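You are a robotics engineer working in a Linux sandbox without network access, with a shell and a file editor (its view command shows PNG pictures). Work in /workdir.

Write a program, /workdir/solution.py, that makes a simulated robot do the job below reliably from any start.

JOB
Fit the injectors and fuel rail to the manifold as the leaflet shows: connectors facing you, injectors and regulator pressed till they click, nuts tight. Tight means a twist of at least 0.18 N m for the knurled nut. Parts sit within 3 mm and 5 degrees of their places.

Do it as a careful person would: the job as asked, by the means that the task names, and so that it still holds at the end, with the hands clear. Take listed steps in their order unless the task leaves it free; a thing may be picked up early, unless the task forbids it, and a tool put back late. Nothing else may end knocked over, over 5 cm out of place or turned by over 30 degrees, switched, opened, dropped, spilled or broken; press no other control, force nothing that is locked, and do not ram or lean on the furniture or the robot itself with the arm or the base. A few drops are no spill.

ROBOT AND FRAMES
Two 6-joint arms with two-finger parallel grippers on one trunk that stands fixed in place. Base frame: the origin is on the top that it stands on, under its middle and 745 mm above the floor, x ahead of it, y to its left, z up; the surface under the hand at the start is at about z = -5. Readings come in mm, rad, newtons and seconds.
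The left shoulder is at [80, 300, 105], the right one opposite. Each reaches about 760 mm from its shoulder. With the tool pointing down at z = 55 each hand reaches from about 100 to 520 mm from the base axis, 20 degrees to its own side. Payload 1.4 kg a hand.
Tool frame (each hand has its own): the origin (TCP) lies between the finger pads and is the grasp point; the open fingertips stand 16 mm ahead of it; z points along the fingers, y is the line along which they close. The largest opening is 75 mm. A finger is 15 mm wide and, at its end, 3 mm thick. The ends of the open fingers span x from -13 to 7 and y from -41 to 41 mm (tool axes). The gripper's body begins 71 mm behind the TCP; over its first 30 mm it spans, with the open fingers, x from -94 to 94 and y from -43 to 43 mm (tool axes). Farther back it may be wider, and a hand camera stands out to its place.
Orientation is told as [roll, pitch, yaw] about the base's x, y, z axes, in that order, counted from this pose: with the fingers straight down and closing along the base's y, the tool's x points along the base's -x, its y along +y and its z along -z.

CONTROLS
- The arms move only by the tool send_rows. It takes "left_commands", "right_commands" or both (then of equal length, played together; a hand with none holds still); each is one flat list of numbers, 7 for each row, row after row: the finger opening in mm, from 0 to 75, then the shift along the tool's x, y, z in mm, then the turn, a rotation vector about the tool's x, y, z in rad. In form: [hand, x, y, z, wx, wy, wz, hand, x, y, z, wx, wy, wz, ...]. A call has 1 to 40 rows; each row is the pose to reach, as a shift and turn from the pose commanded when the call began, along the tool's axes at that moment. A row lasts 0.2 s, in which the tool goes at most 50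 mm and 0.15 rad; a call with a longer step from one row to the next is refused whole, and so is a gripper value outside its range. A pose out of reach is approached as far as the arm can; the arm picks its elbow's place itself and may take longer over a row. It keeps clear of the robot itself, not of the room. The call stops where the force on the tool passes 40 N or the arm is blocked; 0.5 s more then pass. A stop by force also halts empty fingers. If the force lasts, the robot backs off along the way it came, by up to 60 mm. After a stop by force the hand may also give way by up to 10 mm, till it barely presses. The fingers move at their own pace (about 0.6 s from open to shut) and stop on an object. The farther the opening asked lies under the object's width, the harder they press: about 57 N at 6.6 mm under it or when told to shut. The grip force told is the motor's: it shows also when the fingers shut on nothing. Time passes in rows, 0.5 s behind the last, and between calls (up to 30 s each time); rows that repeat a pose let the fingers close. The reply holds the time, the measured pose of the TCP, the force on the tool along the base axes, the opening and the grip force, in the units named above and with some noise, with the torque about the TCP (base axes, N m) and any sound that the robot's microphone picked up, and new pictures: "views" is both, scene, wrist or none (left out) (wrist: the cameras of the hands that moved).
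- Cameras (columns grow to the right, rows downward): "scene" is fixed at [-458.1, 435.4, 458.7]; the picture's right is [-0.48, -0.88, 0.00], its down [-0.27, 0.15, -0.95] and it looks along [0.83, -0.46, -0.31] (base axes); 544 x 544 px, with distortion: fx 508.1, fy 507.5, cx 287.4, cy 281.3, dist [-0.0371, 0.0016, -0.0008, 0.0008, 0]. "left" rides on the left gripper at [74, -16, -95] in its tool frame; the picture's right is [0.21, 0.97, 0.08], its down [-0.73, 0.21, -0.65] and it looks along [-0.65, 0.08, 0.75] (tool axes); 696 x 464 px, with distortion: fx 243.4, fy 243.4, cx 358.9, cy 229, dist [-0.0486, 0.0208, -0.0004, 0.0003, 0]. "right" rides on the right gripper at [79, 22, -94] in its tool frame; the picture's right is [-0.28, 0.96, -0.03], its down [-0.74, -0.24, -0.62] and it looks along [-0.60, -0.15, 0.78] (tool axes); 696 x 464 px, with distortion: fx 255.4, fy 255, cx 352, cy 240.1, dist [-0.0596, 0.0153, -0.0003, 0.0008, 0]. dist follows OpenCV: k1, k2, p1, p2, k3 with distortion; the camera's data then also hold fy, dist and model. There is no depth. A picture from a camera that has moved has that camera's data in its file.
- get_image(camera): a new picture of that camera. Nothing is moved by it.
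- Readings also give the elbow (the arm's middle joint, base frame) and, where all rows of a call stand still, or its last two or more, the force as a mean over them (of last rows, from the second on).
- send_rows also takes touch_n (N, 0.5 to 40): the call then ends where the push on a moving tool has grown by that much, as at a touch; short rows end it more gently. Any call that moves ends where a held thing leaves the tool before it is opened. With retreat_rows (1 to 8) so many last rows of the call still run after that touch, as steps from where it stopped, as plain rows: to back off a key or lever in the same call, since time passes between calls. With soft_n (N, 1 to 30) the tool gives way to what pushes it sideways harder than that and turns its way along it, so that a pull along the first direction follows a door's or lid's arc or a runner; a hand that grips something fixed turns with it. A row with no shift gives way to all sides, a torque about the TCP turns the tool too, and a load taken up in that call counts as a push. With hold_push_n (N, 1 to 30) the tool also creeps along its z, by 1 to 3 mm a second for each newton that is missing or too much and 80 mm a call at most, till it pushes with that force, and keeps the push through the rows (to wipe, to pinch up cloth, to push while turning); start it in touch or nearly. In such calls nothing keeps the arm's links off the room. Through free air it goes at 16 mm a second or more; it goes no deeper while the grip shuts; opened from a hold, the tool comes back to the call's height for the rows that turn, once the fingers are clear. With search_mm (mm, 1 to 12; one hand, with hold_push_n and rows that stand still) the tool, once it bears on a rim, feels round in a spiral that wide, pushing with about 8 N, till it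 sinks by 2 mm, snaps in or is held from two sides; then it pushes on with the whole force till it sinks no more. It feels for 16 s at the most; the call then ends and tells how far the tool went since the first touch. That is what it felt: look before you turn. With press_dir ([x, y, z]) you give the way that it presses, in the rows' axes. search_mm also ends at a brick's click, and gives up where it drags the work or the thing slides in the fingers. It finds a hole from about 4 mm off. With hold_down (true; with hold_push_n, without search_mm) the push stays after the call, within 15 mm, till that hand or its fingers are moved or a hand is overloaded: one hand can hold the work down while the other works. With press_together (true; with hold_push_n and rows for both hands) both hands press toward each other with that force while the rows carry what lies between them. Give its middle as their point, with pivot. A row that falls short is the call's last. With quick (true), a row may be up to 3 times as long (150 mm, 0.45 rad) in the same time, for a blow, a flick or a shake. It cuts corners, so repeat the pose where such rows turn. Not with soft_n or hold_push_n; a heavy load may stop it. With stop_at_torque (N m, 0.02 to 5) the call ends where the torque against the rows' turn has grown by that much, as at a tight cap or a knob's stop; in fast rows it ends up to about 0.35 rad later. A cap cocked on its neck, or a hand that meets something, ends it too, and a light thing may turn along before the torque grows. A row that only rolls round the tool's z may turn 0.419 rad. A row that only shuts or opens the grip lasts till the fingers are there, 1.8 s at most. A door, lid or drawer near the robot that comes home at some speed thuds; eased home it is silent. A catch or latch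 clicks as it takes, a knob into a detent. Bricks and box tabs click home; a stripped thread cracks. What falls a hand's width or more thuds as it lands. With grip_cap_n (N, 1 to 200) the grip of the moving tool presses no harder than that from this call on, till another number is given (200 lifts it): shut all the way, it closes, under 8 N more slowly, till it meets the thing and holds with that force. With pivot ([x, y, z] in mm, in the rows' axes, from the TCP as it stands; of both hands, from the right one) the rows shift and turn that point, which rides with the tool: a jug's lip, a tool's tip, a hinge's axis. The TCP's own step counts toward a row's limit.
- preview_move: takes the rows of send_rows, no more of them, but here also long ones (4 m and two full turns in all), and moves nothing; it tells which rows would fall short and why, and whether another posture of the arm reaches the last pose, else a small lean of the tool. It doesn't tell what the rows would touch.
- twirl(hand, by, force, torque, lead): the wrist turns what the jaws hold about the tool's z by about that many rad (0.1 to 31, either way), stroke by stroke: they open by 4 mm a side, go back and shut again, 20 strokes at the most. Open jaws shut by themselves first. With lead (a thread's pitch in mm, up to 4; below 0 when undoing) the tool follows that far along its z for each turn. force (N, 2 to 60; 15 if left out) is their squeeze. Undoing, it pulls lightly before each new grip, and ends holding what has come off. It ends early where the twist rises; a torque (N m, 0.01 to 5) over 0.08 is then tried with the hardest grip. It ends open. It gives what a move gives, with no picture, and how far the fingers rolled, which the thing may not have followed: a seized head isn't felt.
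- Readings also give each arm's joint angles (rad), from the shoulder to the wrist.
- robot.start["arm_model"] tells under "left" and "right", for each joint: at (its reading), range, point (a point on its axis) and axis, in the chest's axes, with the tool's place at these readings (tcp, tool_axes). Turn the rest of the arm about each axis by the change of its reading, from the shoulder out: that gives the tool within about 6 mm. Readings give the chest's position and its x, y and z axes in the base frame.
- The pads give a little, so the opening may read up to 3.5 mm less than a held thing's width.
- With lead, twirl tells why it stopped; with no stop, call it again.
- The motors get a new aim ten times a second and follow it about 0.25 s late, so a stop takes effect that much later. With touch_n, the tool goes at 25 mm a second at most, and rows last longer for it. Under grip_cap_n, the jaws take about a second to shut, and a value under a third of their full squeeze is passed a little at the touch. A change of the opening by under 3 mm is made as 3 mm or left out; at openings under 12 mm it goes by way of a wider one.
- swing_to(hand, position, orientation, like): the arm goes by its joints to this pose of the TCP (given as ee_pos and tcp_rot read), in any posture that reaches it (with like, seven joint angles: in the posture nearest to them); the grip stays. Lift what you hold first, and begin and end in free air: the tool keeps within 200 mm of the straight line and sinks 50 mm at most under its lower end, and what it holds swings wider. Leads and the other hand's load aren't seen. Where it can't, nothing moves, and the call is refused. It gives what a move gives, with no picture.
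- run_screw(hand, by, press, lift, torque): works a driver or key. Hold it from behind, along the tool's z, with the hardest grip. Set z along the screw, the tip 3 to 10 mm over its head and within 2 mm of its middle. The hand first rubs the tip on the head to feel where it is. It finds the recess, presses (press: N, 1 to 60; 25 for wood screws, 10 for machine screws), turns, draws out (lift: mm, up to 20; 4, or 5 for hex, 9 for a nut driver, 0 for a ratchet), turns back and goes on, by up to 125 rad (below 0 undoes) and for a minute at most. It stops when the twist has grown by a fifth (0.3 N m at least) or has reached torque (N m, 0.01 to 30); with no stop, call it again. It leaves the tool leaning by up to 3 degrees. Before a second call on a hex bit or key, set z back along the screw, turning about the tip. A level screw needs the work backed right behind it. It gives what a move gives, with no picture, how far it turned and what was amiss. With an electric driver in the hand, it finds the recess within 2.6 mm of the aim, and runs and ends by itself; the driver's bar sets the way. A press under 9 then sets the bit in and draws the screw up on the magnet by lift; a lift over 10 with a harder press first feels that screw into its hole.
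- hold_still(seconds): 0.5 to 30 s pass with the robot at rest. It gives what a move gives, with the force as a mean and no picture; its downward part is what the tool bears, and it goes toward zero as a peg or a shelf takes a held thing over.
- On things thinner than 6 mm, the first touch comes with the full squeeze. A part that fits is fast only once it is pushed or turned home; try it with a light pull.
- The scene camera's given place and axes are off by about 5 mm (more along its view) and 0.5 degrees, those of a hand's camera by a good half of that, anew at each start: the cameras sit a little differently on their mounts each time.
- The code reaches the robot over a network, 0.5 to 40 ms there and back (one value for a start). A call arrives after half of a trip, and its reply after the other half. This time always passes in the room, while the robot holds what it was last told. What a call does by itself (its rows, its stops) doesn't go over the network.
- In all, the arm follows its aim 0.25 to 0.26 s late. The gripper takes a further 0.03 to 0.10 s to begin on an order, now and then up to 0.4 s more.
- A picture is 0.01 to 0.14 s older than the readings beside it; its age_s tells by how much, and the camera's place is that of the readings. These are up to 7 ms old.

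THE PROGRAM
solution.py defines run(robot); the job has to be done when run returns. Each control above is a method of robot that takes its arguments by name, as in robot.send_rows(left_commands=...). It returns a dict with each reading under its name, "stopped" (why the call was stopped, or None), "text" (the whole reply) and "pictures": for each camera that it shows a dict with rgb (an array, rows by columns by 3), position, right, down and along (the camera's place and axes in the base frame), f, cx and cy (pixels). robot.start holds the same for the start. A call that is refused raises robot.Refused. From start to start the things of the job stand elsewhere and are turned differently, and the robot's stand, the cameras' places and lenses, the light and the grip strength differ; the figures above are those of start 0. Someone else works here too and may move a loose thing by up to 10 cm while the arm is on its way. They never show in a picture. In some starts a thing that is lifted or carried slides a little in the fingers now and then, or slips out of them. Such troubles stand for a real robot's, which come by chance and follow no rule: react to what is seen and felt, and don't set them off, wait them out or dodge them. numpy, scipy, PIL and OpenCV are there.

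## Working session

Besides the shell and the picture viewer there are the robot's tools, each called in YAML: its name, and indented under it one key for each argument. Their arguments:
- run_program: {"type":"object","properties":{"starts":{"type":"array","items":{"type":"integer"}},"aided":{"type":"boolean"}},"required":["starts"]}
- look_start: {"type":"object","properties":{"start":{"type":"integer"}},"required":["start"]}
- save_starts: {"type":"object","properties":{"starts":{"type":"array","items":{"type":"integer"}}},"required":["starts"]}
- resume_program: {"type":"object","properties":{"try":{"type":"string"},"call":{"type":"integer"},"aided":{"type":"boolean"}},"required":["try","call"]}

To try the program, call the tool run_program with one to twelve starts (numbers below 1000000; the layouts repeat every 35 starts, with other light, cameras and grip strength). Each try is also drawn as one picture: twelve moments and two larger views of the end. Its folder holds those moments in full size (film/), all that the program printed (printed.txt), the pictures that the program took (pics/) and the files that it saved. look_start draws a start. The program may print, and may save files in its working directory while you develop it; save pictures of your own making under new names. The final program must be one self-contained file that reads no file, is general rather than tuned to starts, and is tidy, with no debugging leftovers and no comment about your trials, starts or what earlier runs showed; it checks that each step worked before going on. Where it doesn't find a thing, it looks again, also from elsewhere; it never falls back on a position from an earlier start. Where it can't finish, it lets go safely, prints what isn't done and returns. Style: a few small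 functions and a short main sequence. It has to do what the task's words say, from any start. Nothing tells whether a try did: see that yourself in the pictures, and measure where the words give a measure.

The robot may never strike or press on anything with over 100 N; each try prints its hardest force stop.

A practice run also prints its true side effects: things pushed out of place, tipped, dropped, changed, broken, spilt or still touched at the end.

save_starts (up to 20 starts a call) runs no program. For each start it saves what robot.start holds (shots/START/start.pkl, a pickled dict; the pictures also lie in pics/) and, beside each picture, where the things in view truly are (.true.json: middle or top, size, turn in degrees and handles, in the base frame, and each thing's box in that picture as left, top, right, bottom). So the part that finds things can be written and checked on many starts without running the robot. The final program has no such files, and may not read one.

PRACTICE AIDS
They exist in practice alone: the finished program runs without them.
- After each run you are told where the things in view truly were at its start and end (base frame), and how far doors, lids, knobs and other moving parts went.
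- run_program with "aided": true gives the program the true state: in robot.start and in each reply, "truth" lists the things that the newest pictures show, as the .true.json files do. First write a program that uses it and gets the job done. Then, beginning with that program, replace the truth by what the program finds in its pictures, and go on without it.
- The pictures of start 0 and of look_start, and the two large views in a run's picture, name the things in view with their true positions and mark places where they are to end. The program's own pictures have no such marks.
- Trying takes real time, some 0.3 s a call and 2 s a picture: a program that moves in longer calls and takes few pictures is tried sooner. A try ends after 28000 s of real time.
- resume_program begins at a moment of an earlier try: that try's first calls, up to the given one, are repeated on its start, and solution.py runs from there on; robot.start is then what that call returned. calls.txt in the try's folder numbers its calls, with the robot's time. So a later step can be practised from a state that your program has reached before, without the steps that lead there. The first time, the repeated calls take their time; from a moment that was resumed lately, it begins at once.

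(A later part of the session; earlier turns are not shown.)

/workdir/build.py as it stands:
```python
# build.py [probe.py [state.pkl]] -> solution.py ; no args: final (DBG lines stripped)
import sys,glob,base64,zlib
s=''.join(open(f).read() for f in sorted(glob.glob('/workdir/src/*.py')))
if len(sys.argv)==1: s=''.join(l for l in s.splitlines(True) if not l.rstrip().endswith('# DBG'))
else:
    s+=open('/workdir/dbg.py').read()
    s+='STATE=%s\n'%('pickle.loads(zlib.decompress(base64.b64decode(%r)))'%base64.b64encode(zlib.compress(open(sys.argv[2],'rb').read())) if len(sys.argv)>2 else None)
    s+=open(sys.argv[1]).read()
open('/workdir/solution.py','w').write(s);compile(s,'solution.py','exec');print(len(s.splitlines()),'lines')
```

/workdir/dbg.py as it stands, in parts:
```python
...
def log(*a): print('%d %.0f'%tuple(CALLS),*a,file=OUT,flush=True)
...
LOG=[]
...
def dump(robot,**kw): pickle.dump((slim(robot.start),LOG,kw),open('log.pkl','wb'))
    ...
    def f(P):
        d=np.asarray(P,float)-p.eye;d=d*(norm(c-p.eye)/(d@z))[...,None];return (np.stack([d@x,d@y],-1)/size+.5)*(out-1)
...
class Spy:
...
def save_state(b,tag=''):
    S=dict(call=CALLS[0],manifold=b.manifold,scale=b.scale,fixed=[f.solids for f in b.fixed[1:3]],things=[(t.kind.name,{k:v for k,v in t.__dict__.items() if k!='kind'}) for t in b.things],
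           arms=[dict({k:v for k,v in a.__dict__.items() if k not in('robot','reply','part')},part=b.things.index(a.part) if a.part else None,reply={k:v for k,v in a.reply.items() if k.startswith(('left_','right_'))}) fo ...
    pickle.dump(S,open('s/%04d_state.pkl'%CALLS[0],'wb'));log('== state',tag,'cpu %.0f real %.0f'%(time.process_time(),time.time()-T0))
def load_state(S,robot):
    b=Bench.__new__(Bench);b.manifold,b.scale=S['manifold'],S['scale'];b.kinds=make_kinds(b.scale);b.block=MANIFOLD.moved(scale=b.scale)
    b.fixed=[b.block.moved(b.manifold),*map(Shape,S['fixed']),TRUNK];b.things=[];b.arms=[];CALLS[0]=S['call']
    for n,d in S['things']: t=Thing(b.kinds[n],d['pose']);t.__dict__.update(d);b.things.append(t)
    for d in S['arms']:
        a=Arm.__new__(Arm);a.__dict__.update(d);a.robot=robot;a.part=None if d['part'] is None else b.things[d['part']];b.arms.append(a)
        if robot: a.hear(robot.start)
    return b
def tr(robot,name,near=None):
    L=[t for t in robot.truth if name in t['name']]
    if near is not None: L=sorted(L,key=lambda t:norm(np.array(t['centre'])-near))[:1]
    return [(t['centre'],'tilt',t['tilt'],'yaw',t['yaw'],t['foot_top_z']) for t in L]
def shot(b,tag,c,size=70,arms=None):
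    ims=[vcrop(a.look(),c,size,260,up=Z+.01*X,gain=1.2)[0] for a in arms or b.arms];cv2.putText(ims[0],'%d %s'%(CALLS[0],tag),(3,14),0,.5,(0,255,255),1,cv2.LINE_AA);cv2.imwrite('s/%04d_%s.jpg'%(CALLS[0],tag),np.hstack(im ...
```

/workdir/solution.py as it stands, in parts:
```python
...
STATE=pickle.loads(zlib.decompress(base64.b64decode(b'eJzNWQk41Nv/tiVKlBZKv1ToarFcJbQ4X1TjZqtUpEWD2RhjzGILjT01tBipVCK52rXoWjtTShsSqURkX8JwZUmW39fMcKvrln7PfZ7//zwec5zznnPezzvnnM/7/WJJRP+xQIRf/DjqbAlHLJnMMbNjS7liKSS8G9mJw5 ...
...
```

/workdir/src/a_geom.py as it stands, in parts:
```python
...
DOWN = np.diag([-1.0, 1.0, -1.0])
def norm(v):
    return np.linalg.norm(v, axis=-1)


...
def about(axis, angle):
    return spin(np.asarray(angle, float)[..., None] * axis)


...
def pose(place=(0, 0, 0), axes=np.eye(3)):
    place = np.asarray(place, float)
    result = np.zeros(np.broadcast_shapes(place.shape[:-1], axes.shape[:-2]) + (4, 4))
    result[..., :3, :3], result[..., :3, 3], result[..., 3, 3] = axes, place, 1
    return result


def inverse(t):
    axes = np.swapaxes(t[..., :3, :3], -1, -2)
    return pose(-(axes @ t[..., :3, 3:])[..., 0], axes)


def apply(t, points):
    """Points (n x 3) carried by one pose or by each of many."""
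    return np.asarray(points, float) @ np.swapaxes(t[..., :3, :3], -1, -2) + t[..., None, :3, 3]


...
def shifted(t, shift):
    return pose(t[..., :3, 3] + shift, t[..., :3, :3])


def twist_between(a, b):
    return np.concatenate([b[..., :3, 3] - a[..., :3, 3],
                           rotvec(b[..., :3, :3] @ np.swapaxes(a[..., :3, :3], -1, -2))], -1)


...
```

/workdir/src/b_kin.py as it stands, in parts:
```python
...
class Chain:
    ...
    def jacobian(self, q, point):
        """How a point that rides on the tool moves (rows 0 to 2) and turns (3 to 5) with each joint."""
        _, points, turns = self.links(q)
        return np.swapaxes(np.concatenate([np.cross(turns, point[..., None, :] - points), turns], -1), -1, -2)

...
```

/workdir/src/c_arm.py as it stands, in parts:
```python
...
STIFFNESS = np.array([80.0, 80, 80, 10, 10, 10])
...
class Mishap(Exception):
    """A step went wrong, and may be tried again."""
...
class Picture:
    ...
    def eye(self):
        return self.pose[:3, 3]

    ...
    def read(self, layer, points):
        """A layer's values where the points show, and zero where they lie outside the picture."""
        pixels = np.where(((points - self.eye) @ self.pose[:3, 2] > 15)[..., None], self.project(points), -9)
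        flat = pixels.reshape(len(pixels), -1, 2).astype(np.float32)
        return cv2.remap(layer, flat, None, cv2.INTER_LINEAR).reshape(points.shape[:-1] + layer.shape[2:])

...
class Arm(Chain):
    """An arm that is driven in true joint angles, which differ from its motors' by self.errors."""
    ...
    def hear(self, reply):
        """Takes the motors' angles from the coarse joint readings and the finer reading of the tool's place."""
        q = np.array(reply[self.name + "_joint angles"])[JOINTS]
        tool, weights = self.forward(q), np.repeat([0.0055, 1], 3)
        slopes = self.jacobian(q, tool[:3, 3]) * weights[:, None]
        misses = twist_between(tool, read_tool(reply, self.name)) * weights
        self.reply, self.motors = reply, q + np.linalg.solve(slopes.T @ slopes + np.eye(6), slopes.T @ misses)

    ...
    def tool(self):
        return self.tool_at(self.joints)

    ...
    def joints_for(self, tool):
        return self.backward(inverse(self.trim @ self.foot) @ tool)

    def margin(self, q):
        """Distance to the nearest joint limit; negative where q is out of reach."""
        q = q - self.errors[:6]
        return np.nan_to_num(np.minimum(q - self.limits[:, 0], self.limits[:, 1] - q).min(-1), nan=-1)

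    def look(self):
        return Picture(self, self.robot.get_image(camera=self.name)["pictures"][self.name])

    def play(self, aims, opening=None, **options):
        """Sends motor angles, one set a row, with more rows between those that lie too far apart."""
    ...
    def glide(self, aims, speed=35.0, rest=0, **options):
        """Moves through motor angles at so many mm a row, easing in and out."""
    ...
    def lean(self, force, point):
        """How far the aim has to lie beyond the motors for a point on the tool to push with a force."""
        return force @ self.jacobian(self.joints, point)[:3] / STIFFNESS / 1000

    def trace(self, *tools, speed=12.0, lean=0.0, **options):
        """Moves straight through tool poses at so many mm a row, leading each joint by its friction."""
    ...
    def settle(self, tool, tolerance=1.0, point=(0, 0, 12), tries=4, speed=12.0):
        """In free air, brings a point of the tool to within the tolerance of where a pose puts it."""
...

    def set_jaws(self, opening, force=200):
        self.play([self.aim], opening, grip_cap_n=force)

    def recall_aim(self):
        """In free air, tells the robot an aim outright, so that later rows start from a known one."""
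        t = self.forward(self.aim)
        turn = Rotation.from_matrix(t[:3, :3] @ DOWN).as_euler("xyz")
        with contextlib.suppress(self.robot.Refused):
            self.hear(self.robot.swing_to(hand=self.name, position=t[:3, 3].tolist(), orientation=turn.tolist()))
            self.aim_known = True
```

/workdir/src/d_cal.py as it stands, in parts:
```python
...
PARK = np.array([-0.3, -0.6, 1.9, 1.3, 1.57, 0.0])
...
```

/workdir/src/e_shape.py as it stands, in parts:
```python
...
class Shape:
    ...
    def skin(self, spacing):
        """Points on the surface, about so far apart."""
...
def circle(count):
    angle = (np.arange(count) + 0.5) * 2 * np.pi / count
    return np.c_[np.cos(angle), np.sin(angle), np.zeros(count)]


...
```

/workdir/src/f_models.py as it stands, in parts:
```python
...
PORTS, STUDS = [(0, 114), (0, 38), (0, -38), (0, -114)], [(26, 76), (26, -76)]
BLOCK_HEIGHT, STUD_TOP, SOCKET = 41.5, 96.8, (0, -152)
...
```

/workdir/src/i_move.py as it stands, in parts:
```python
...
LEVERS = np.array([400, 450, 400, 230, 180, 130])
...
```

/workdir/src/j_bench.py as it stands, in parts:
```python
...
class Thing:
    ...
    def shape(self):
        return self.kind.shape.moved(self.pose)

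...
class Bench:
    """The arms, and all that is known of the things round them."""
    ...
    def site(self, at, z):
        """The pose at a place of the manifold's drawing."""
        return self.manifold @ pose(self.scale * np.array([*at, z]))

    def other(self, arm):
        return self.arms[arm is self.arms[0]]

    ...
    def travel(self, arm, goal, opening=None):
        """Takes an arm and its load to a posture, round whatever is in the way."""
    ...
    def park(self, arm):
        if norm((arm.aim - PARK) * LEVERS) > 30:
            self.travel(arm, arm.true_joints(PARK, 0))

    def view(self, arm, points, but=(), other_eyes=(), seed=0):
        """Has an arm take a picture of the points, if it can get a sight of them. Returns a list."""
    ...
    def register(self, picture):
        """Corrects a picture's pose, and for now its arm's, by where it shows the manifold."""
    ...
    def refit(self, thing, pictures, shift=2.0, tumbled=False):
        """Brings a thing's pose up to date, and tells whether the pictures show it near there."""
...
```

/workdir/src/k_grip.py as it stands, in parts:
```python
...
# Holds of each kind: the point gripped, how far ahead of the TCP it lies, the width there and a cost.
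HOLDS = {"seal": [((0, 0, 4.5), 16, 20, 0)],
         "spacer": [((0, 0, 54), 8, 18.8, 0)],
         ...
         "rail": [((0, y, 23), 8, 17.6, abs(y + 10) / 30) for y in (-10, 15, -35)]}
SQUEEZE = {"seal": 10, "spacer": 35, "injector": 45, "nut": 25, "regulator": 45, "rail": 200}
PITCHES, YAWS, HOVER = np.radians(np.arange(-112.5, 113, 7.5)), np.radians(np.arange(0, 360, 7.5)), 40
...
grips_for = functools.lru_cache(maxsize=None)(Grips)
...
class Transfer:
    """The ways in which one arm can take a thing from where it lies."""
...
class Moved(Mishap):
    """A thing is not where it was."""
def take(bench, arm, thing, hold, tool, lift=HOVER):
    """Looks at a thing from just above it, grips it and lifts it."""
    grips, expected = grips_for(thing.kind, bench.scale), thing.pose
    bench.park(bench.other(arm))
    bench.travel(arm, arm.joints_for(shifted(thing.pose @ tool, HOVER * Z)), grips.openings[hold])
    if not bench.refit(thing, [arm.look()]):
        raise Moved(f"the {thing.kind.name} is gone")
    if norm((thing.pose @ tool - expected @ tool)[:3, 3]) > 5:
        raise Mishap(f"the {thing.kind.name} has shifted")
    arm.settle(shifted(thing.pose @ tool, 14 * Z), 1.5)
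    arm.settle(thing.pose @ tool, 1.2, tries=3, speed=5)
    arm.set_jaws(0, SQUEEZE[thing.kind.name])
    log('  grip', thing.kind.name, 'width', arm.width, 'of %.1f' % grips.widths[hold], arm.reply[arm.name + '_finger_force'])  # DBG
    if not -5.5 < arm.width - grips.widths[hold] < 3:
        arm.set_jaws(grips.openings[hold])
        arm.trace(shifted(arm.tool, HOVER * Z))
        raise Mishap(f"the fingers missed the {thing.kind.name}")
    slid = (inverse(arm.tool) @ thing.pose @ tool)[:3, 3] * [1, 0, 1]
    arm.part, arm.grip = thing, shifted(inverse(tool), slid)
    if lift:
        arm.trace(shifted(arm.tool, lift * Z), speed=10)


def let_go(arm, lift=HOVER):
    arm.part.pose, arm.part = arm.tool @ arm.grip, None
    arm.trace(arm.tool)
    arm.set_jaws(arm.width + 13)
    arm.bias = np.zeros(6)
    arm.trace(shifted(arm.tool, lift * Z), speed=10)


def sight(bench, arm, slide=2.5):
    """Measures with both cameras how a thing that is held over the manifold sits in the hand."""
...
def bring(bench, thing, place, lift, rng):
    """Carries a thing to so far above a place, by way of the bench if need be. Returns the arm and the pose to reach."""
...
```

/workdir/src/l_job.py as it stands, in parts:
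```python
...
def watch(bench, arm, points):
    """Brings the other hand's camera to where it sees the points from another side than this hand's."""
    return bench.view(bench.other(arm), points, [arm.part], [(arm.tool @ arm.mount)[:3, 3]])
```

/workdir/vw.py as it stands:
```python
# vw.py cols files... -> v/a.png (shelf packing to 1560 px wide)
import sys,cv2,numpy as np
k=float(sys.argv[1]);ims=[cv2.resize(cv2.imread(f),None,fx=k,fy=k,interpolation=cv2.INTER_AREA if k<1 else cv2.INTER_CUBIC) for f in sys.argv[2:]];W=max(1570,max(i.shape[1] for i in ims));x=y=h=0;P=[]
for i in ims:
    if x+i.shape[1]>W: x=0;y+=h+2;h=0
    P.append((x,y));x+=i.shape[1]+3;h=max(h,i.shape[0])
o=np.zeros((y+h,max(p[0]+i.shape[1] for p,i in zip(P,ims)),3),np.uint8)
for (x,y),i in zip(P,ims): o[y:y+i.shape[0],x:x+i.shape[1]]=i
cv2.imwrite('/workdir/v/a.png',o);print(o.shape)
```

View /workdir/v/a.png

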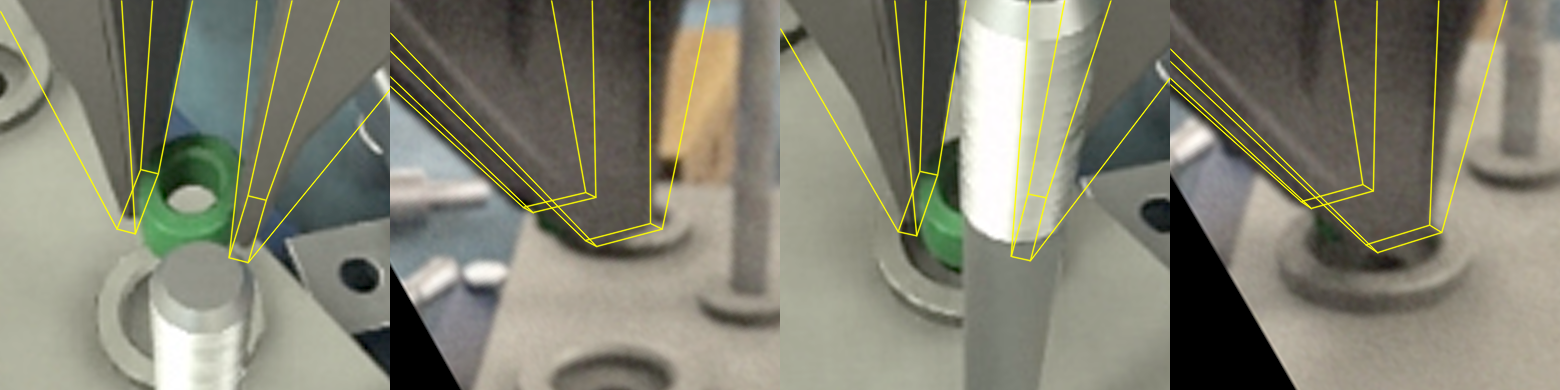

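```bash
cd /workdir && python3 - <<'E'
s=open('src/k_grip.py').read()
s=s.replace('"seal": [((0, 0, 4.5), 16, 20, 0)]','"seal": [((0, 0, 5.5), 16, 20, 0)]').replace('{"seal": 10,','{"seal": 4,').replace('-5.5 < arm.width','-7 < arm.width')
s=s.replace("arm.reply[arm.name + '_finger_force'])  # DBG","arm.reply[arm.name + '_finger_force'], 'off', (inverse(thing.pose @ tool) @ arm.tool)[:3, 3])  # DBG")
open('src/k_grip.py','w').write(s)
E
cat > p10.py <<'E'
def run(robot):
    robot=Spy(robot);rng=np.random.default_rng(0)
    try:
        b=load_state(STATE,robot);a=b.arms[0]
        T=pose([400,330,80],DOWN);b.travel(a,a.joints_for(T),30)
        for k in range(3):
            a.trace(shifted(T,14*Z),opening=30);a.trace(T,speed=5);L=[a.tool[:3,3]-T[:3,3]]
            for j in range(2): a.play([a.aim]);L.append(a.tool[:3,3]-T[:3,3])
            a.set_jaws(0,4);L.append(a.tool[:3,3]-T[:3,3]);a.play([a.aim]*10);L.append(a.tool[:3,3]-T[:3,3]);log('drift',*L)
            T=shifted(T,[30,0,0])
        P=b.site(PORTS[0],4);c=P[:3,3];th=min((t for t in b.things if t.kind.name=='seal'),key=lambda t:norm(t.middle-P[:3,3]))
        arm,goal=bring(b,th,P,20,rng)
        watch(b,arm,apply(arm.tool@arm.grip,12*circle(8)-1*Z))
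        sight(b,arm);log('truth',tr(robot,'seal',c),'est',(inverse(P)@arm.tool@arm.grip)[:3,3],arm.grip[:3,3]);save_state(b,'over')
        est=lambda:(inverse(P)@arm.tool@arm.grip)[:3,3]
        for d in ([0,0],[1,0],[2,0],[3,0],[-1,0],[-2,0],[-3,0],[0,1],[0,2],[0,3],[0,-1],[0,-2],[0,-3],[0,0]):
            G=shifted(goal,P[:3,:2]@d)@inverse(arm.grip)
            arm.trace(shifted(arm.tool,7*Z),shifted(G,7*Z),speed=4);arm.trace(shifted(G,2.5*Z),speed=2);e=est()
            arm.trace(shifted(G,-4*Z),speed=1.2,lean=arm.lean(-2*Z,c));shot(b,'down',c)
            log(d,e,'->',est(),arm.reply[arm.name+'_ft_force'],tr(robot,'seal',c))
    except Exception: log(traceback.format_exc())
E
python3 build.py p10.py runs/016_start3/s/0072_state.pkl
```

```text
1448 lines
```

resume_program:
  try: "016_start3"
  call: 72
  aided: true

```text
start 3: the program ran to its end; ended at 199 s after 100 calls; force stops 0; side effects: inj seal is still touched; picture: runs/019_start3/film.png
truly, at the start (base frame, mm): injector seal middle [496.0, 181.0, 0.0], turned 42.0 degrees; injector seal middle [313.0, 237.0, 0.0], turned 61.0 degrees; injector seal middle [155.0, 363.0, 0.0], turned 7.0 degrees; injector seal middle [568.0, 234.0, 0.0], turned 5.0 degrees; fuel rail middle [297.0, -23.0, 19.0], turned -118.0 degrees; rail spacer middle [181.0, -243.0, 26.0], turned 171.0 degrees; rail spacer middle [335.0, -210.0, 26.0], turned -171.0 degrees; orange injector middle [410.0, 450.0, 4.0], turned 41.0 degrees; orange injector middle [268.0, 318.0, 4.0], turned -71.0 degrees; orange injector middle [324.0, 208.0, 4.0], turned -84.0 degrees; orange injector middle [615.0, 360.0, 4.0], turned 136.0 degrees; knurled nut middle [427.0, -317.0, 2.0], turned 8.0 degrees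; knurled nut middle [156.0, -186.0, 2.0], turned -130.0 degrees; injector stand middle [432.0, 246.0, 14.0], turned -107.0 degrees; leaflet middle [640.0, -39.0, 134.0], turned -93.0 degrees
truly, at the end (base frame, mm): injector seal middle [397.0, 102.0, 45.0], turned 13.0 degrees; injector seal middle [313.0, 237.0, 0.0], turned 61.0 degrees; injector seal middle [155.0, 363.0, 0.0], turned 7.0 degrees; injector seal middle [568.0, 234.0, 0.0], turned 5.0 degrees; fuel rail middle [297.0, -23.0, 19.0], turned -118.0 degrees; rail spacer middle [335.0, -210.0, 26.0], turned -171.0 degrees; orange injector middle [410.0, 450.0, 4.0], turned 41.0 degrees; orange injector middle [268.0, 318.0, 4.0], turned -71.0 degrees; orange injector middle [324.0, 208.0, 4.0], turned -84.0 degrees; orange injector middle [615.0, 360.0, 4.0], turned 136.0 degrees; injector stand middle [432.0, 246.0, 14.0], turned -107.0 degrees; leaflet middle [640.0, -39.0, 134.0], turned -93.0 degrees; regulator stand middle [258.0, -217.0, 4.0], turned -55.0 degrees
```

```bash
cd /workdir && cut -c1-220 runs/019_start3/out.txt; python3 vw.py 1 $(ls runs/019_start3/s/*{sight,down}.jpg | head -9)
```

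```text
72 0   travel left 1 [-0.08  0.47  1.45  1.24  1.57 -0.08]
79 106 drift [-0.17  0.16 -0.45] [-0.17  0.16 -0.45] [-0.17  0.16 -0.45] [-0.74 -0.28 -3.57] [-0.74 -0.28 -3.57]
85 115 drift [-0.97 -0.38 -1.  ] [-1.03 -0.38 -0.99] [-1.03 -0.38 -0.99] [-0.73  0.48 -3.19] [-0.73  0.48 -3.19]
91 124 drift [-1.4   0.18 -1.59] [-1.51  0.17 -1.66] [-1.51  0.17 -1.66] [-1.   -0.01 -1.49] [-0.96  0.18 -1.42]
91 124 plan seal [490.17 183.38   4.69] direct 0.04 left hold 0 pitch 0 [394.71 103.48  43.64]
91 124   travel left 2 [0.16 0.67 1.21 1.27 1.56 1.82]
93 128     refit seal 0.71 1.19 [ 0.15  0.4  -0.24  0.26  0.09 -0.01]
94 129     settle left 1 [ 0.46 -0.62 -0.38] [0. 0. 0. 0. 0. 0.]
95 130     settle left 1 [-0.26 -0.14 -0.72] [0. 0. 0. 0. 0. 0.]
96 132   grip seal width 15.9 of 19.2 4.2 off [-0.8   0.53  3.97]
97 133   travel left 2 [0.41 0.43 1.48 1.24 1.57 1.75]
98 135   travel right 3 [ 0.85  0.17  2.48 -0.65  1.79  1.53]
101 143     register left 0.49 [-0.05 -0.09 -1.16 -6.48  4.78  1.94]
102 143     register right 0.35 [-1.59 -0.7  -1.03 -2.9   4.16 -0.19]
102 143     sight seal 0.40 [-0.45  0.22 -0.79  0.11 -0.54  0.01]
102 143 truth [([401.0, 102.0, 63.0], 'tilt', 1, 'yaw', 15.0, [58.0, 68.0])] est [ 1.26  0.41 19.83] [ 0.86  0.22 16.53]
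102 143 == state over cpu 7 real 71
107 148 [0, 0] [ 0.51 -0.64  4.06] -> [-0.8  -0.32  0.56] [1.0, 1.0, 7.1] [([399.0, 102.0, 45.0], 'tilt', 1, 'yaw', 14.0, [40.0, 50.0])]
112 152 [1, 0] [ 1.35 -0.06  0.85] -> [1.24 1.05 0.5 ] [0.4, 1.4, 7.0] [([400.0, 102.0, 45.0], 'tilt', 1, 'yaw', 14.0, [40.0, 50.0])]
117 156 [2, 0] [2.04 0.35 1.71] -> [1.29 0.08 0.24] [-0.3, 1.7, 8.0] [([400.0, 101.0, 45.0], 'tilt', 1, 'yaw', 14.0, [40.0, 50.0])]
122 159 [3, 0] [2.54 0.11 1.51] -> [2.36 0.06 0.35] [-0.2, 1.3, 6.7] [([401.0, 101.0, 45.0], 'tilt', 1, 'yaw', 14.0, [40.0, 50.0])]
127 163 [-1, 0] [-2.54 -0.04  1.18] -> [-1.99  1.6   0.3 ] [0.2, 0.4, 7.9] [([396.0, 102.0, 45.0], 'tilt', 1, 'yaw', 13.0, [40.0, 50.0])]
132 167 [-2, 0] [-2.99  1.36  2.17] -> [-4.14  1.34  0.1 ] [1.7, 1.8, 8.8] [([395.0, 103.0, 45.0], 'tilt', 1, 'yaw', 13.0, [40.0, 50.0])]
137 171 [-3, 0] [-4.26  0.05  2.24] -> [-4.76  1.08  0.4 ] [1.0, 0.0, 8.8] [([394.0, 102.0, 45.0], 'tilt', 1, 'yaw', 13.0, [40.0, 50.0])]
142 175 [0, 1] [-1.33  0.61  1.84] -> [-0.85  2.19  0.25] [-0.7, -0.6, 4.3] [([398.0, 103.0, 45.0], 'tilt', 1, 'yaw', 13.0, [40.0, 50.0])]
147 179 [0, 2] [-0.14  2.04  1.27] -> [-0.02  3.27  0.31] [0.9, 1.4, 8.6] [([399.0, 104.0, 45.0], 'tilt', 0, 'yaw', 13.0, [40.0, 50.0])]
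152 182 [0, 3] [-1.25  2.67  2.68] -> [-1.28  3.58  0.36] [0.1, 1.0, 8.0] [([398.0, 105.0, 45.0], 'tilt', 1, 'yaw', 13.0, [40.0, 50.0])]
157 187 [0, -1] [-0.27 -0.53  2.28] -> [-0.84 -0.78  0.17] [-0.6, 0.6, 7.1] [([398.0, 101.0, 45.0], 'tilt', 0, 'yaw', 13.0, [40.0, 50.0])]
162 191 [0, -2] [-0.55 -1.74  2.3 ] -> [-0.7  -0.99  0.09] [-1.7, 1.3, 7.1] [([398.0, 100.0, 45.0], 'tilt', 0, 'yaw', 13.0, [40.0, 50.0])]
167 195 [0, -3] [ 0.04 -3.06  1.42] -> [-0.03 -3.13  0.8 ] [-0.4, 0.2, 7.3] [([399.0, 99.0, 45.0], 'tilt', 0, 'yaw', 13.0, [40.0, 50.0])]
172 199 [0, 0] [-2.57  0.35  0.95] -> [-2.42  0.61  0.36] [-0.5, 1.1, 7.2] [([397.0, 102.0, 45.0], 'tilt', 1, 'yaw', 13.0, [40.0, 50.0])]
(784, 1566, 3)
```

View /workdir/v/a.png

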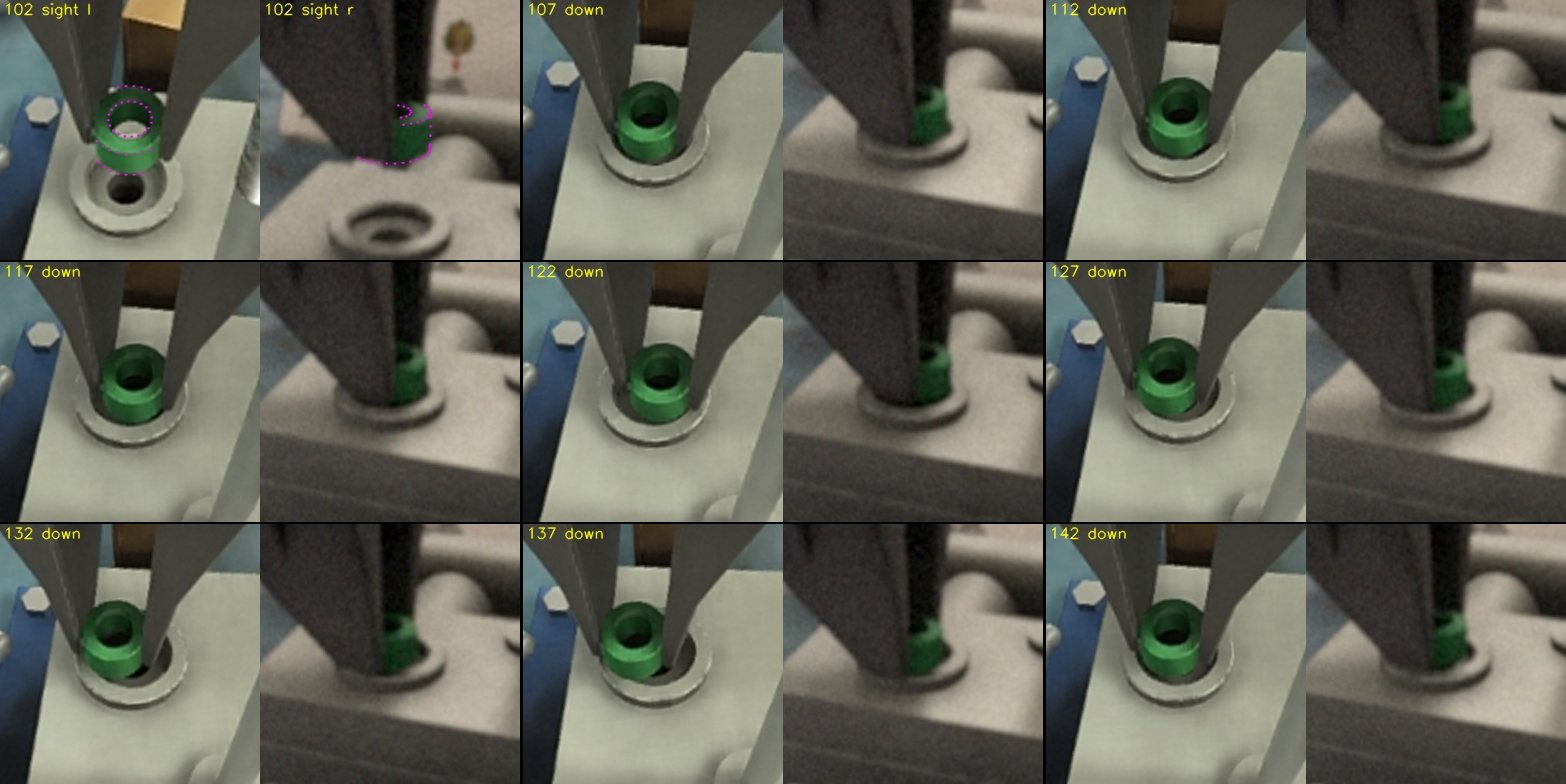

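```bash
cd /workdir && python3 - <<'E'
s=open('src/c_arm.py').read()
s=s.replace('''    def set_jaws(self, opening, force=200):
        self.play([self.aim], opening, grip_cap_n=force)
''','''    def set_jaws(self, opening, force=200):
        """The jaws shake the joints loose, so the aim is first brought back to where the arm is."""
        self.play([self.motors + self.bias])
        self.play([self.aim], opening, grip_cap_n=force)
''')
open('src/c_arm.py','w').write(s)
s=open('p10.py').read()
a=s.index("        T=pose([400");b=s.index("        P=b.site")
open('p10.py','w').write(s[:a]+s[b:])
E
python3 build.py p10.py runs/016_start3/s/0072_state.pkl
```

```text
1444 lines
```

resume_program:
  try: "016_start3"
  call: 72
  aided: true

```text
start 3: the program ran to its end; ended at 176 s after 85 calls; force stops 0; side effects: inj seal is still touched; picture: runs/020_start3/film.png
truly, at the start (base frame, mm): injector seal middle [496.0, 181.0, 0.0], turned 42.0 degrees; injector seal middle [313.0, 237.0, 0.0], turned 61.0 degrees; injector seal middle [155.0, 363.0, 0.0], turned 7.0 degrees; injector seal middle [568.0, 234.0, 0.0], turned 5.0 degrees; fuel rail middle [297.0, -23.0, 19.0], turned -118.0 degrees; rail spacer middle [181.0, -243.0, 26.0], turned 171.0 degrees; rail spacer middle [335.0, -210.0, 26.0], turned -171.0 degrees; orange injector middle [410.0, 450.0, 4.0], turned 41.0 degrees; orange injector middle [268.0, 318.0, 4.0], turned -71.0 degrees; orange injector middle [324.0, 208.0, 4.0], turned -84.0 degrees; orange injector middle [615.0, 360.0, 4.0], turned 136.0 degrees; knurled nut middle [427.0, -317.0, 2.0], turned 8.0 degrees; knurled nut middle [156.0, -186.0, 2.0], turned -130.0 degrees; injector stand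 middle [432.0, 246.0, 14.0], turned -107.0 degrees; leaflet middle [640.0, -39.0, 134.0], turned -93.0 degrees
truly, at the end (base frame, mm): injector seal middle [399.0, 103.0, 45.0], turned 8.0 degrees; injector seal middle [313.0, 237.0, 0.0], turned 61.0 degrees; injector seal middle [155.0, 363.0, 0.0], turned 7.0 degrees; injector seal middle [568.0, 234.0, 0.0], turned 5.0 degrees; fuel rail middle [297.0, -23.0, 19.0], turned -118.0 degrees; rail spacer middle [335.0, -210.0, 26.0], turned -171.0 degrees; orange injector middle [410.0, 450.0, 4.0], turned 41.0 degrees; orange injector middle [268.0, 318.0, 4.0], turned -71.0 degrees; orange injector middle [324.0, 208.0, 4.0], turned -84.0 degrees; orange injector middle [615.0, 360.0, 4.0], turned 136.0 degrees; injector stand middle [432.0, 246.0, 14.0], turned -107.0 degrees; leaflet middle [640.0, -39.0, 134.0], turned -93.0 degrees; regulator stand middle [258.0, -217.0, 4.0], turned -55.0 degrees
```

```bash
cd /workdir && cut -c1-220 runs/020_start3/out.txt
```

```text
72 0 plan seal [490.17 183.38   4.69] direct 0.04 left hold 0 pitch 0 [394.71 103.48  43.64]
72 0   travel left 1 [0.16 0.67 1.21 1.27 1.56 1.82]
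74 100     refit seal 0.76 1.26 [-0.28  0.39 -0.57  0.22  0.02  0.04]
76 102     settle left 2 [-0.55 -0.21  0.41] [-1.03  2.28 -7.31  3.37 -0.26 -0.95]
79 105     settle left 3 [ 0.    0.81 -0.66] [-1.39 -0.47 -4.41 -0.33  0.08 -1.58]
81 107   grip seal width 15.9 of 19.2 5.3 off [-0.38  0.07  1.43]
82 109   travel left 2 [0.41 0.43 1.48 1.24 1.57 1.75]
83 111   travel right 2 [ 1.05  0.21  2.31 -0.33  2.14  1.75]
86 116     register left 0.49 [-0.03 -0.28 -1.12 -5.94  4.07  1.87]
87 116     register right 0.33 [-1.45 -0.01 -0.22 -3.44  2.16 -1.29]
87 116     sight seal 0.44 [ 0.75 -0.12 -1.14 -0.04 -2.14 -0.  ]
87 116 truth [([403.0, 103.0, 62.0], 'tilt', 0, 'yaw', 23.0, [57.0, 67.0])] est [ 3.55  1.45 19.01] [ 1.63 -0.12 18.72]
87 116 == state over cpu 5 real 22
92 122 [0, 0] [ 0.24 -0.98  4.55] -> [ 0.51  0.69 -0.81] [-0.7, 1.3, 3.0] [([399.0, 102.0, 43.0], 'tilt', 2, 'yaw', 22.0, [38.0, 48.0])]
97 126 [1, 0] [0.76 0.2  2.23] -> [ 0.97  0.93 -0.91] [0.1, 1.3, 4.6] [([399.0, 102.0, 43.0], 'tilt', 2, 'yaw', 22.0, [38.0, 48.0])]
102 130 [2, 0] [2.38 0.35 3.65] -> [ 1.17  0.19 -0.87] [-0.7, 0.3, 4.6] [([400.0, 102.0, 43.0], 'tilt', 1, 'yaw', 21.0, [38.0, 48.0])]
107 134 [3, 0] [3.53 0.46 3.4 ] -> [ 2.38 -0.14 -1.38] [0.1, 0.7, 5.0] [([401.0, 102.0, 44.0], 'tilt', 2, 'yaw', 19.0, [38.0, 49.0])]
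112 139 [-1, 0] [-1.49 -2.3   3.03] -> [-0.34 -0.19 -1.31] [1.3, 0.7, 6.8] [([398.0, 102.0, 44.0], 'tilt', 2, 'yaw', 19.0, [39.0, 49.0])]
117 143 [-2, 0] [-0.94  0.07  4.71] -> [-1.58  0.48 -1.33] [1.3, 0.7, 5.4] [([397.0, 103.0, 44.0], 'tilt', 2, 'yaw', 18.0, [38.0, 49.0])]
122 147 [-3, 0] [-2.86 -0.31  2.5 ] -> [-1.94  0.14 -1.33] [0.5, 0.7, 6.9] [([397.0, 103.0, 44.0], 'tilt', 2, 'yaw', 17.0, [39.0, 49.0])]
127 151 [0, 1] [1.01 0.91 3.32] -> [ 0.26  1.6  -1.41] [0.8, 0.7, 6.7] [([399.0, 104.0, 44.0], 'tilt', 4, 'yaw', 16.0, [39.0, 50.0])]
132 155 [0, 2] [0.36 2.09 2.11] -> [ 0.16  2.95 -1.31] [0.5, 0.4, 6.1] [([399.0, 104.0, 44.0], 'tilt', 4, 'yaw', 16.0, [38.0, 50.0])]
137 159 [0, 3] [0.61 1.82 1.63] -> [ 0.19  3.51 -1.21] [1.3, -0.7, 4.9] [([399.0, 105.0, 44.0], 'tilt', 4, 'yaw', 16.0, [39.0, 50.0])]
142 164 [0, -1] [-0.1  -1.    2.57] -> [-1.   -0.39 -1.41] [-0.3, 0.6, 4.4] [([398.0, 102.0, 44.0], 'tilt', 4, 'yaw', 16.0, [39.0, 50.0])]
147 168 [0, -2] [-0.18 -2.13  3.7 ] -> [-1.12 -1.08 -1.32] [-0.2, 0.9, 6.1] [([398.0, 102.0, 44.0], 'tilt', 5, 'yaw', 16.0, [38.0, 50.0])]
152 172 [0, -3] [ 0.78 -3.27  2.56] -> [ 0.31 -2.29 -1.25] [0.9, 0.2, 3.5] [([399.0, 100.0, 44.0], 'tilt', 6, 'yaw', 8.0, [38.0, 50.0])]
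157 176 [0, 0] [0.32 0.89 3.14] -> [ 0.35  0.78 -0.74] [0.5, 0.2, 3.2] [([399.0, 103.0, 45.0], 'tilt', 6, 'yaw', 8.0, [39.0, 51.0])]
```

```bash
cd /workdir
mkdir -p st && for s in 0 3 13; do cp runs/016_start$s/s/0072_state.pkl st/$s.pkl; done
python3 - <<'E'
s=open('/workdir/build.py').read()
s=s.replace("    s+=open(sys.argv[1]).read()","    s+='STATES=[%s]\\n'%','.join('pickle.loads(zlib.decompress(base64.b64decode(%r)))'%base64.b64encode(zlib.compress(open(f,'rb').read())) for f in glob.glob('/workdir/st/*.pkl')*(len(sys.argv)==2 and 'FRESH' not in os.environ))\n    s+=open(sys.argv[1]).read()").replace('import sys,','import os,sys,')
open('/workdir/build.py','w').write(s)
E
cat >> dbg.py <<'E'
ROBOT=[None]
def begin(robot):
    ROBOT[0]=robot
    if STATE: return load_state(STATE,robot)
    arms=[Arm(robot,n) for n in('left','right')]
    for S in STATES:
        if all(abs(d['told_mount']-a.told_mount).max()<.6 for d,a in zip(S['arms'],arms)):
            for a in arms: a.glide([a.aim-[0,.25,0,0,0,0]],opening=0);a.recall_aim();a.glide([PARK])
            n=CALLS[0];b=load_state(S,robot);CALLS[0]=n
            for a in b.arms: a.hear(arms[1].reply)
            return b
    b=Bench(arms);save_state(b,'survey');dump(robot);LOG.clear();return b
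def true(thing,arm=None):
    c=apply(arm.tool@arm.grip,[thing.kind.middle])[0] if arm and arm.part else thing.middle
    return tr(ROBOT[0],dict(injector='orange',rail='fuel',regulator='pressure').get(thing.kind.name,thing.kind.name),c) if ROBOT[0] else ''
E
cat > src/l_job.py <<'E'


# ---------------------------------------------------------------- fitting the parts

# Heights of each kind in the manifold's drawing: where it meets the rim of its seat, where it is let go, where it ends.
HEIGHTS = {"seal": (4, 3, 0), "spacer": (STUD_TOP, 4, 4), "injector": (9.6, -6, -10), "rail": (STUD_TOP - 6, 63.5, 63.5),
           "nut": (STUD_TOP, 92, 74), "regulator": (110, 102, 98)}


def watch(bench, arm, thing, t):
    """Brings the other hand's camera to where it sees a thing at pose t from another side than this hand's."""
    points = apply(t, thing.kind.shape.skin(7) * [1.15, 1.15, 1])
    return bench.view(bench.other(arm), points[points[:, 2] < np.median(points[:, 2])] if arm.part else points, [thing],
                      [(arm.tool @ arm.mount)[:3, 3]])


def inspect(bench, arm, thing, site):
    """Looks at a thing with both cameras. Returns the twist by which it is off its site, in the site's axes."""
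    pictures = [arm.look()] + watch(bench, arm, thing, thing.pose)
    if not bench.refit(thing, [bench.register(picture) for picture in pictures], tumbled=True):
        raise Moved(f"the {thing.kind.name} is not where it was put")
    off = twist_between(np.eye(4), inverse(site) @ thing.pose)
    log('  inspect', thing.kind.name, off[:3], 'tilt %.1f' % np.degrees(np.arccos(site[:3, 2] @ thing.pose[:3, 2])), 'yaw %.1f' % np.degrees(off[5]), true(thing))  # DBG
    return off


def feel_in(arm, goal, rim, depth, rng):
    """Lowers the held thing by the depth past a rim that lies so far above the goal; if it lands on it, tries beside."""
    for attempt in range(14):
        tool = shifted(goal, rng.normal(size=3) * [1, 1, 0] * min(0.25 * attempt, 1.2)) @ inverse(arm.grip)
        arm.settle(shifted(tool, (rim + 3.5) * Z), 1.3, arm.grip[:3, 3], 3, 3)
        before = (inverse(goal) @ arm.tool @ arm.grip)[:3, 3] @ goal[:3, :3].T - rim * Z  # DBG
        arm.trace(shifted(tool, (rim - depth - 3) * Z), speed=1.5)
        log('    feel', before, '->', (arm.tool @ arm.grip - goal)[:3, 3] - rim * Z, arm.reply[arm.name + '_ft_force'], true(arm.part, arm))  # DBG
        if (arm.tool @ arm.grip - goal)[2, 3] < rim - depth:
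            return
        arm.trace(shifted(arm.tool, 7 * Z), speed=4)
    raise Mishap(f"the {arm.part.kind.name} doesn't go in")


def reach(bench, thing, force=0.0, turn=0.0):
    """Brings a hand over a thing that it can press with the force and turn. Returns arm, hold, tool and possible turn."""
    ways, step = [], YAWS[1] * np.sign(turn)
    for arm in bench.arms:
        transfer = Transfer(bench, arm, thing, thing.pose)
        q = np.nan_to_num(arm.joints_for(thing.pose @ transfer.grips.tools))
        lean = -force * arm.jacobian(q, thing.middle)[..., 2, :] / STIFFNESS / 1000
        costs = worst = transfer.taking + 3 * norm(lean) + 30 * np.maximum(0.02 - arm.margin(q + lean), 0)
        for count in range(min(int(np.ceil(abs(turn) / YAWS[1])), 28) + 1):
            worst = np.maximum(worst, np.roll(costs, -count * int(np.sign(turn)), -1))
            total = worst + norm((q - arm.joints) * LEVERS) / 1000 + 3 * max(abs(turn) - abs(count * step), 0)
            best = np.unravel_index(total.argmin(), total.shape)
            ways.append((total[best], arm, best[0], transfer.grips.tools[best], min(turn, count * step, key=abs)))
    cost, arm, hold, tool, turn = min(ways, key=lambda way: way[0])
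    if np.isinf(cost):
        raise Mishap(f"no hand can get at the {thing.kind.name}")
    log('  reach', thing.kind.name, '%.2f' % cost, arm.name, 'hold', hold, 'pitch %.0f' % np.degrees(np.arctan2(tool[2, 0], -tool[2, 2])), 'turn %.0f' % np.degrees(turn))  # DBG
    bench.park(bench.other(arm))
    bench.travel(arm, arm.joints_for(shifted(thing.pose @ tool, HOVER * Z)), grips_for(thing.kind, bench.scale).openings[hold])
    bench.register(arm.look())
    return arm, hold, tool, turn


def press(arm, force, point):
    """Presses down at a point and eases off again. Tells whether it clicked."""
    arm.play(arm.motors + arm.bias + np.outer(np.minimum(np.arange(1, 11) / 8, 1), arm.lean(-force * Z, point)))
    clicked = "click" in arm.reply["text"]
    log('    press', force, arm.tool[:3, 3], arm.reply[arm.name + '_ft_force'], clicked)  # DBG
    arm.play(np.linspace(arm.aim, arm.motors + arm.bias, 5)[1:])
    return clicked


def set_in(bench, thing, at, rng):
    """Brings a thing to its site and lowers it in as far as it goes easily."""
    rim, low, _ = HEIGHTS[thing.kind.name]
    rim = (rim - low) * bench.scale
    arm, goal = bring(bench, thing, bench.site(at, low), rim + 18, rng)
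    arm.settle(shifted(goal, (rim + 12) * Z) @ inverse(arm.grip), 2, arm.grip[:3, 3])
    watch(bench, arm, thing, arm.tool @ arm.grip)
    sight(bench, arm)
    save_state(bench, 'over ' + thing.kind.name)  # DBG
    feel_in(arm, goal, rim, {"seal": -3, "nut": -3}.get(thing.kind.name, 4), rng)
    if rim > 6:
        arm.trace(shifted(goal, -Z) @ inverse(arm.grip), speed=4)
    log('    down', (arm.tool @ arm.grip - goal)[:3, 3], arm.reply[arm.name + '_ft_force'], true(thing, arm))  # DBG
    shot(bench, 'down', goal[:3, 3], 30 + 2 * thing.kind.radius)  # DBG
    return arm


def fit_seal(bench, thing, at, rng):
    let_go(set_in(bench, thing, at, rng))
    thing.pose = bench.site(at, 1)
    arm, _, tool, _ = reach(bench, thing, 12)
    log('    loose', true(thing))  # DBG
    arm.opening = 4
    arm.settle(shifted(thing.pose @ tool, 13 * Z), 1.2)
    arm.trace(thing.pose @ tool, speed=2)
    press(arm, 12, thing.middle)
    arm.trace(shifted(arm.tool, HOVER * Z))
    return arm


def fit_spacer(bench, thing, at, rng):
    arm = set_in(bench, thing, at, rng)
    let_go(arm, 55)
    return arm


def fit_injector(bench, thing, at, rng):
    arm, site = set_in(bench, thing, at, rng), bench.site(at, HEIGHTS["injector"][2])
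    let_go(arm)
    save_state(bench, 'loose injector')  # DBG
    off = inspect(bench, arm, thing, site)
    leaning, thing.pose = thing.pose, site @ pose(off[2] * Z, about(Z, off[5]))
    arm, hold, tool, turn = reach(bench, thing, 30, -off[5])
    near = shifted(thing.pose @ tool, (leaning @ tool - thing.pose @ tool)[:3, 3])
    arm.settle(shifted(near, 20 * Z), 1.5)
    arm.settle(near, 1.5, speed=5)
    arm.set_jaws(0, 8)
    arm.trace(*thing.pose @ pose(axes=about(Z, np.linspace(0, turn, 2 + int(abs(turn) / 0.1)))) @ tool, speed=40)
    thing.pose = thing.pose @ pose(axes=about(Z, turn))
    shot(bench, 'turned', thing.middle, 130, [arm]); log('    turned', true(thing), arm.reply[arm.name + '_torque'], arm.width)  # DBG
    arm.set_jaws(0)
    for force in (12, 20, 26, 31):
        clicked = press(arm, force, thing.middle)
        arm.look(); log('    pressed', true(thing))  # DBG
        if clicked:
            break
    arm.set_jaws(26)
    arm.trace(shifted(arm.tool, HOVER * Z))
    return arm
E
cat > p10.py <<'E'
def run(robot):
    robot=Spy(robot);rng=np.random.default_rng(0)
    try:
        b=begin(robot)
        for n,sites,f in(('seal',PORTS,fit_seal),('spacer',STUDS,fit_spacer),('injector',PORTS,fit_injector)):
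            for at in sites:
                P=b.site(at,HEIGHTS[n][2]);th=min((t for t in b.things if t.kind.name==n and not t.fitted),key=lambda t:norm(t.middle-P[:3,3]))
                arm=f(b,th,at,rng);inspect(b,arm,th,P);th.fitted=True;save_state(b,'done '+n)
    except Exception: log(traceback.format_exc()[-600:])
E
python3 build.py p10.py
```

```text
1578 lines
```

run_program:
  starts: [3,13]
  aided: true

```text
start 3: the program ran to its end; ended at 22 s after 14 calls; force stops 0; side effects: none; picture: runs/021_start3/film.png
truly, at the start (base frame, mm): injector seal middle [496.0, 181.0, 0.0], turned 42.0 degrees; injector seal middle [313.0, 237.0, 0.0], turned 61.0 degrees; injector seal middle [155.0, 363.0, 0.0], turned 7.0 degrees; injector seal middle [568.0, 234.0, 0.0], turned 5.0 degrees; fuel rail middle [297.0, -23.0, 19.0], turned -118.0 degrees; rail spacer middle [181.0, -243.0, 26.0], turned 171.0 degrees; rail spacer middle [335.0, -210.0, 26.0], turned -171.0 degrees; orange injector middle [410.0, 450.0, 4.0], turned 41.0 degrees; orange injector middle [268.0, 318.0, 4.0], turned -71.0 degrees; orange injector middle [324.0, 208.0, 4.0], turned -84.0 degrees; orange injector middle [615.0, 360.0, 4.0], turned 136.0 degrees; knurled nut middle [427.0, -317.0, 2.0], turned 8.0 degrees; knurled nut middle [156.0, -186.0, 2.0], turned -130.0 degrees; injector stand middle [432.0, 246.0, 14.0], turned -107.0 degrees; leaflet middle [640.0, -39.0, 134.0], turned -93.0 degrees
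truly, at the end (base frame, mm): injector seal middle [495.0, 181.0, 0.0], turned 32.0 degrees; injector seal middle [313.0, 237.0, 0.0], turned 61.0 degrees; injector seal middle [155.0, 363.0, 0.0], turned 7.0 degrees; injector seal middle [568.0, 234.0, 0.0], turned 5.0 degrees; fuel rail middle [297.0, -23.0, 19.0], turned -118.0 degrees; rail spacer middle [181.0, -243.0, 26.0], turned 171.0 degrees; rail spacer middle [335.0, -210.0, 26.0], turned -171.0 degrees; orange injector middle [410.0, 450.0, 4.0], turned 41.0 degrees; orange injector middle [268.0, 318.0, 4.0], turned -71.0 degrees; orange injector middle [324.0, 208.0, 4.0], turned -84.0 degrees; orange injector middle [615.0, 360.0, 4.0], turned 136.0 degrees; knurled nut middle [427.0, -317.0, 2.0], turned 8.0 degrees; knurled nut middle [156.0, -186.0, 2.0], turned -130.0 degrees; injector stand middle [432.0, 246.0, 14.0], turned -107.0 degrees; leaflet middle [640.0, -39.0, 134.0], turned -93.0 degrees

start 13: the program ran to its end; ended at 186 s after 124 calls; force stops 0; side effects: inj seal is still touched; picture: runs/021_start13/film.png
truly, at the start (base frame, mm): injector seal middle [324.0, 308.0, 5.0], turned 28.0 degrees; injector seal middle [136.0, -44.0, 5.0], turned 81.0 degrees; injector seal middle [456.0, -406.0, 5.0], turned -29.0 degrees; injector seal middle [280.0, 364.0, 5.0], turned -162.0 degrees; fuel rail middle [254.0, -126.0, 25.0], turned -89.0 degrees; rail spacer middle [186.0, -394.0, 35.0], turned 23.0 degrees; rail spacer middle [358.0, -335.0, 35.0], turned 32.0 degrees; orange injector middle [335.0, 89.0, 12.0], turned 38.0 degrees; orange injector middle [218.0, 224.0, 10.0], turned -7.0 degrees; orange injector middle [289.0, 173.0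, 10.0], turned 154.0 degrees; orange injector middle [499.0, 193.0, 10.0], turned 180.0 degrees; knurled nut middle [448.0, 102.0, 8.0], turned -79.0 degrees; knurled nut middle [306.0, -237.0, 8.0], turned 62.0 degrees; pressure regulator middle [325.0, -474.0, 20.0], turned 166.0 degrees; injector stand middle [391.0, 169.0, 15.0], turned -89.0 degrees; regulator stand middle [282.0, -365.0, 11.0], turned -127.0 degrees
truly, at the end (base frame, mm): injector seal middle [379.0, -157.0, 58.0], turned -74.0 degrees; injector seal middle [370.0, 2.0, 51.0], turned -134.0 degrees; injector seal middle [372.0, -80.0, 53.0], turned -7.0 degrees; injector seal middle [280.0, 364.0, 5.0], turned -162.0 degrees; fuel rail middle [254.0, -126.0, 25.0], turned -89.0 degrees; rail spacer middle [186.0, -394.0, 35.0], turned 23.0 degrees; rail spacer middle [358.0, -335.0, 35.0], turned 32.0 degrees; orange injector middle [218.0, 224.0, 10.0], turned -7.0 degrees; orange injector middle [289.0, 173.0, 10.0], turned 154.0 degrees; orange injector middle [499.0, 193.0, 10.0], turned 180.0 degrees; knurled nut middle [306.0, -237.0, 8.0], turned 62.0 degrees; pressure regulator middle [325.0, -474.0, 20.0], turned 166.0 degrees; regulator stand middle [282.0, -365.0, 11.0], turned -127.0 degrees; leaflet middle [655.0, -119.0, 132.0], turned -89.0 degrees; injector stand middle [391.0, 169.0, 15.0], turned -89.0 degrees
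```

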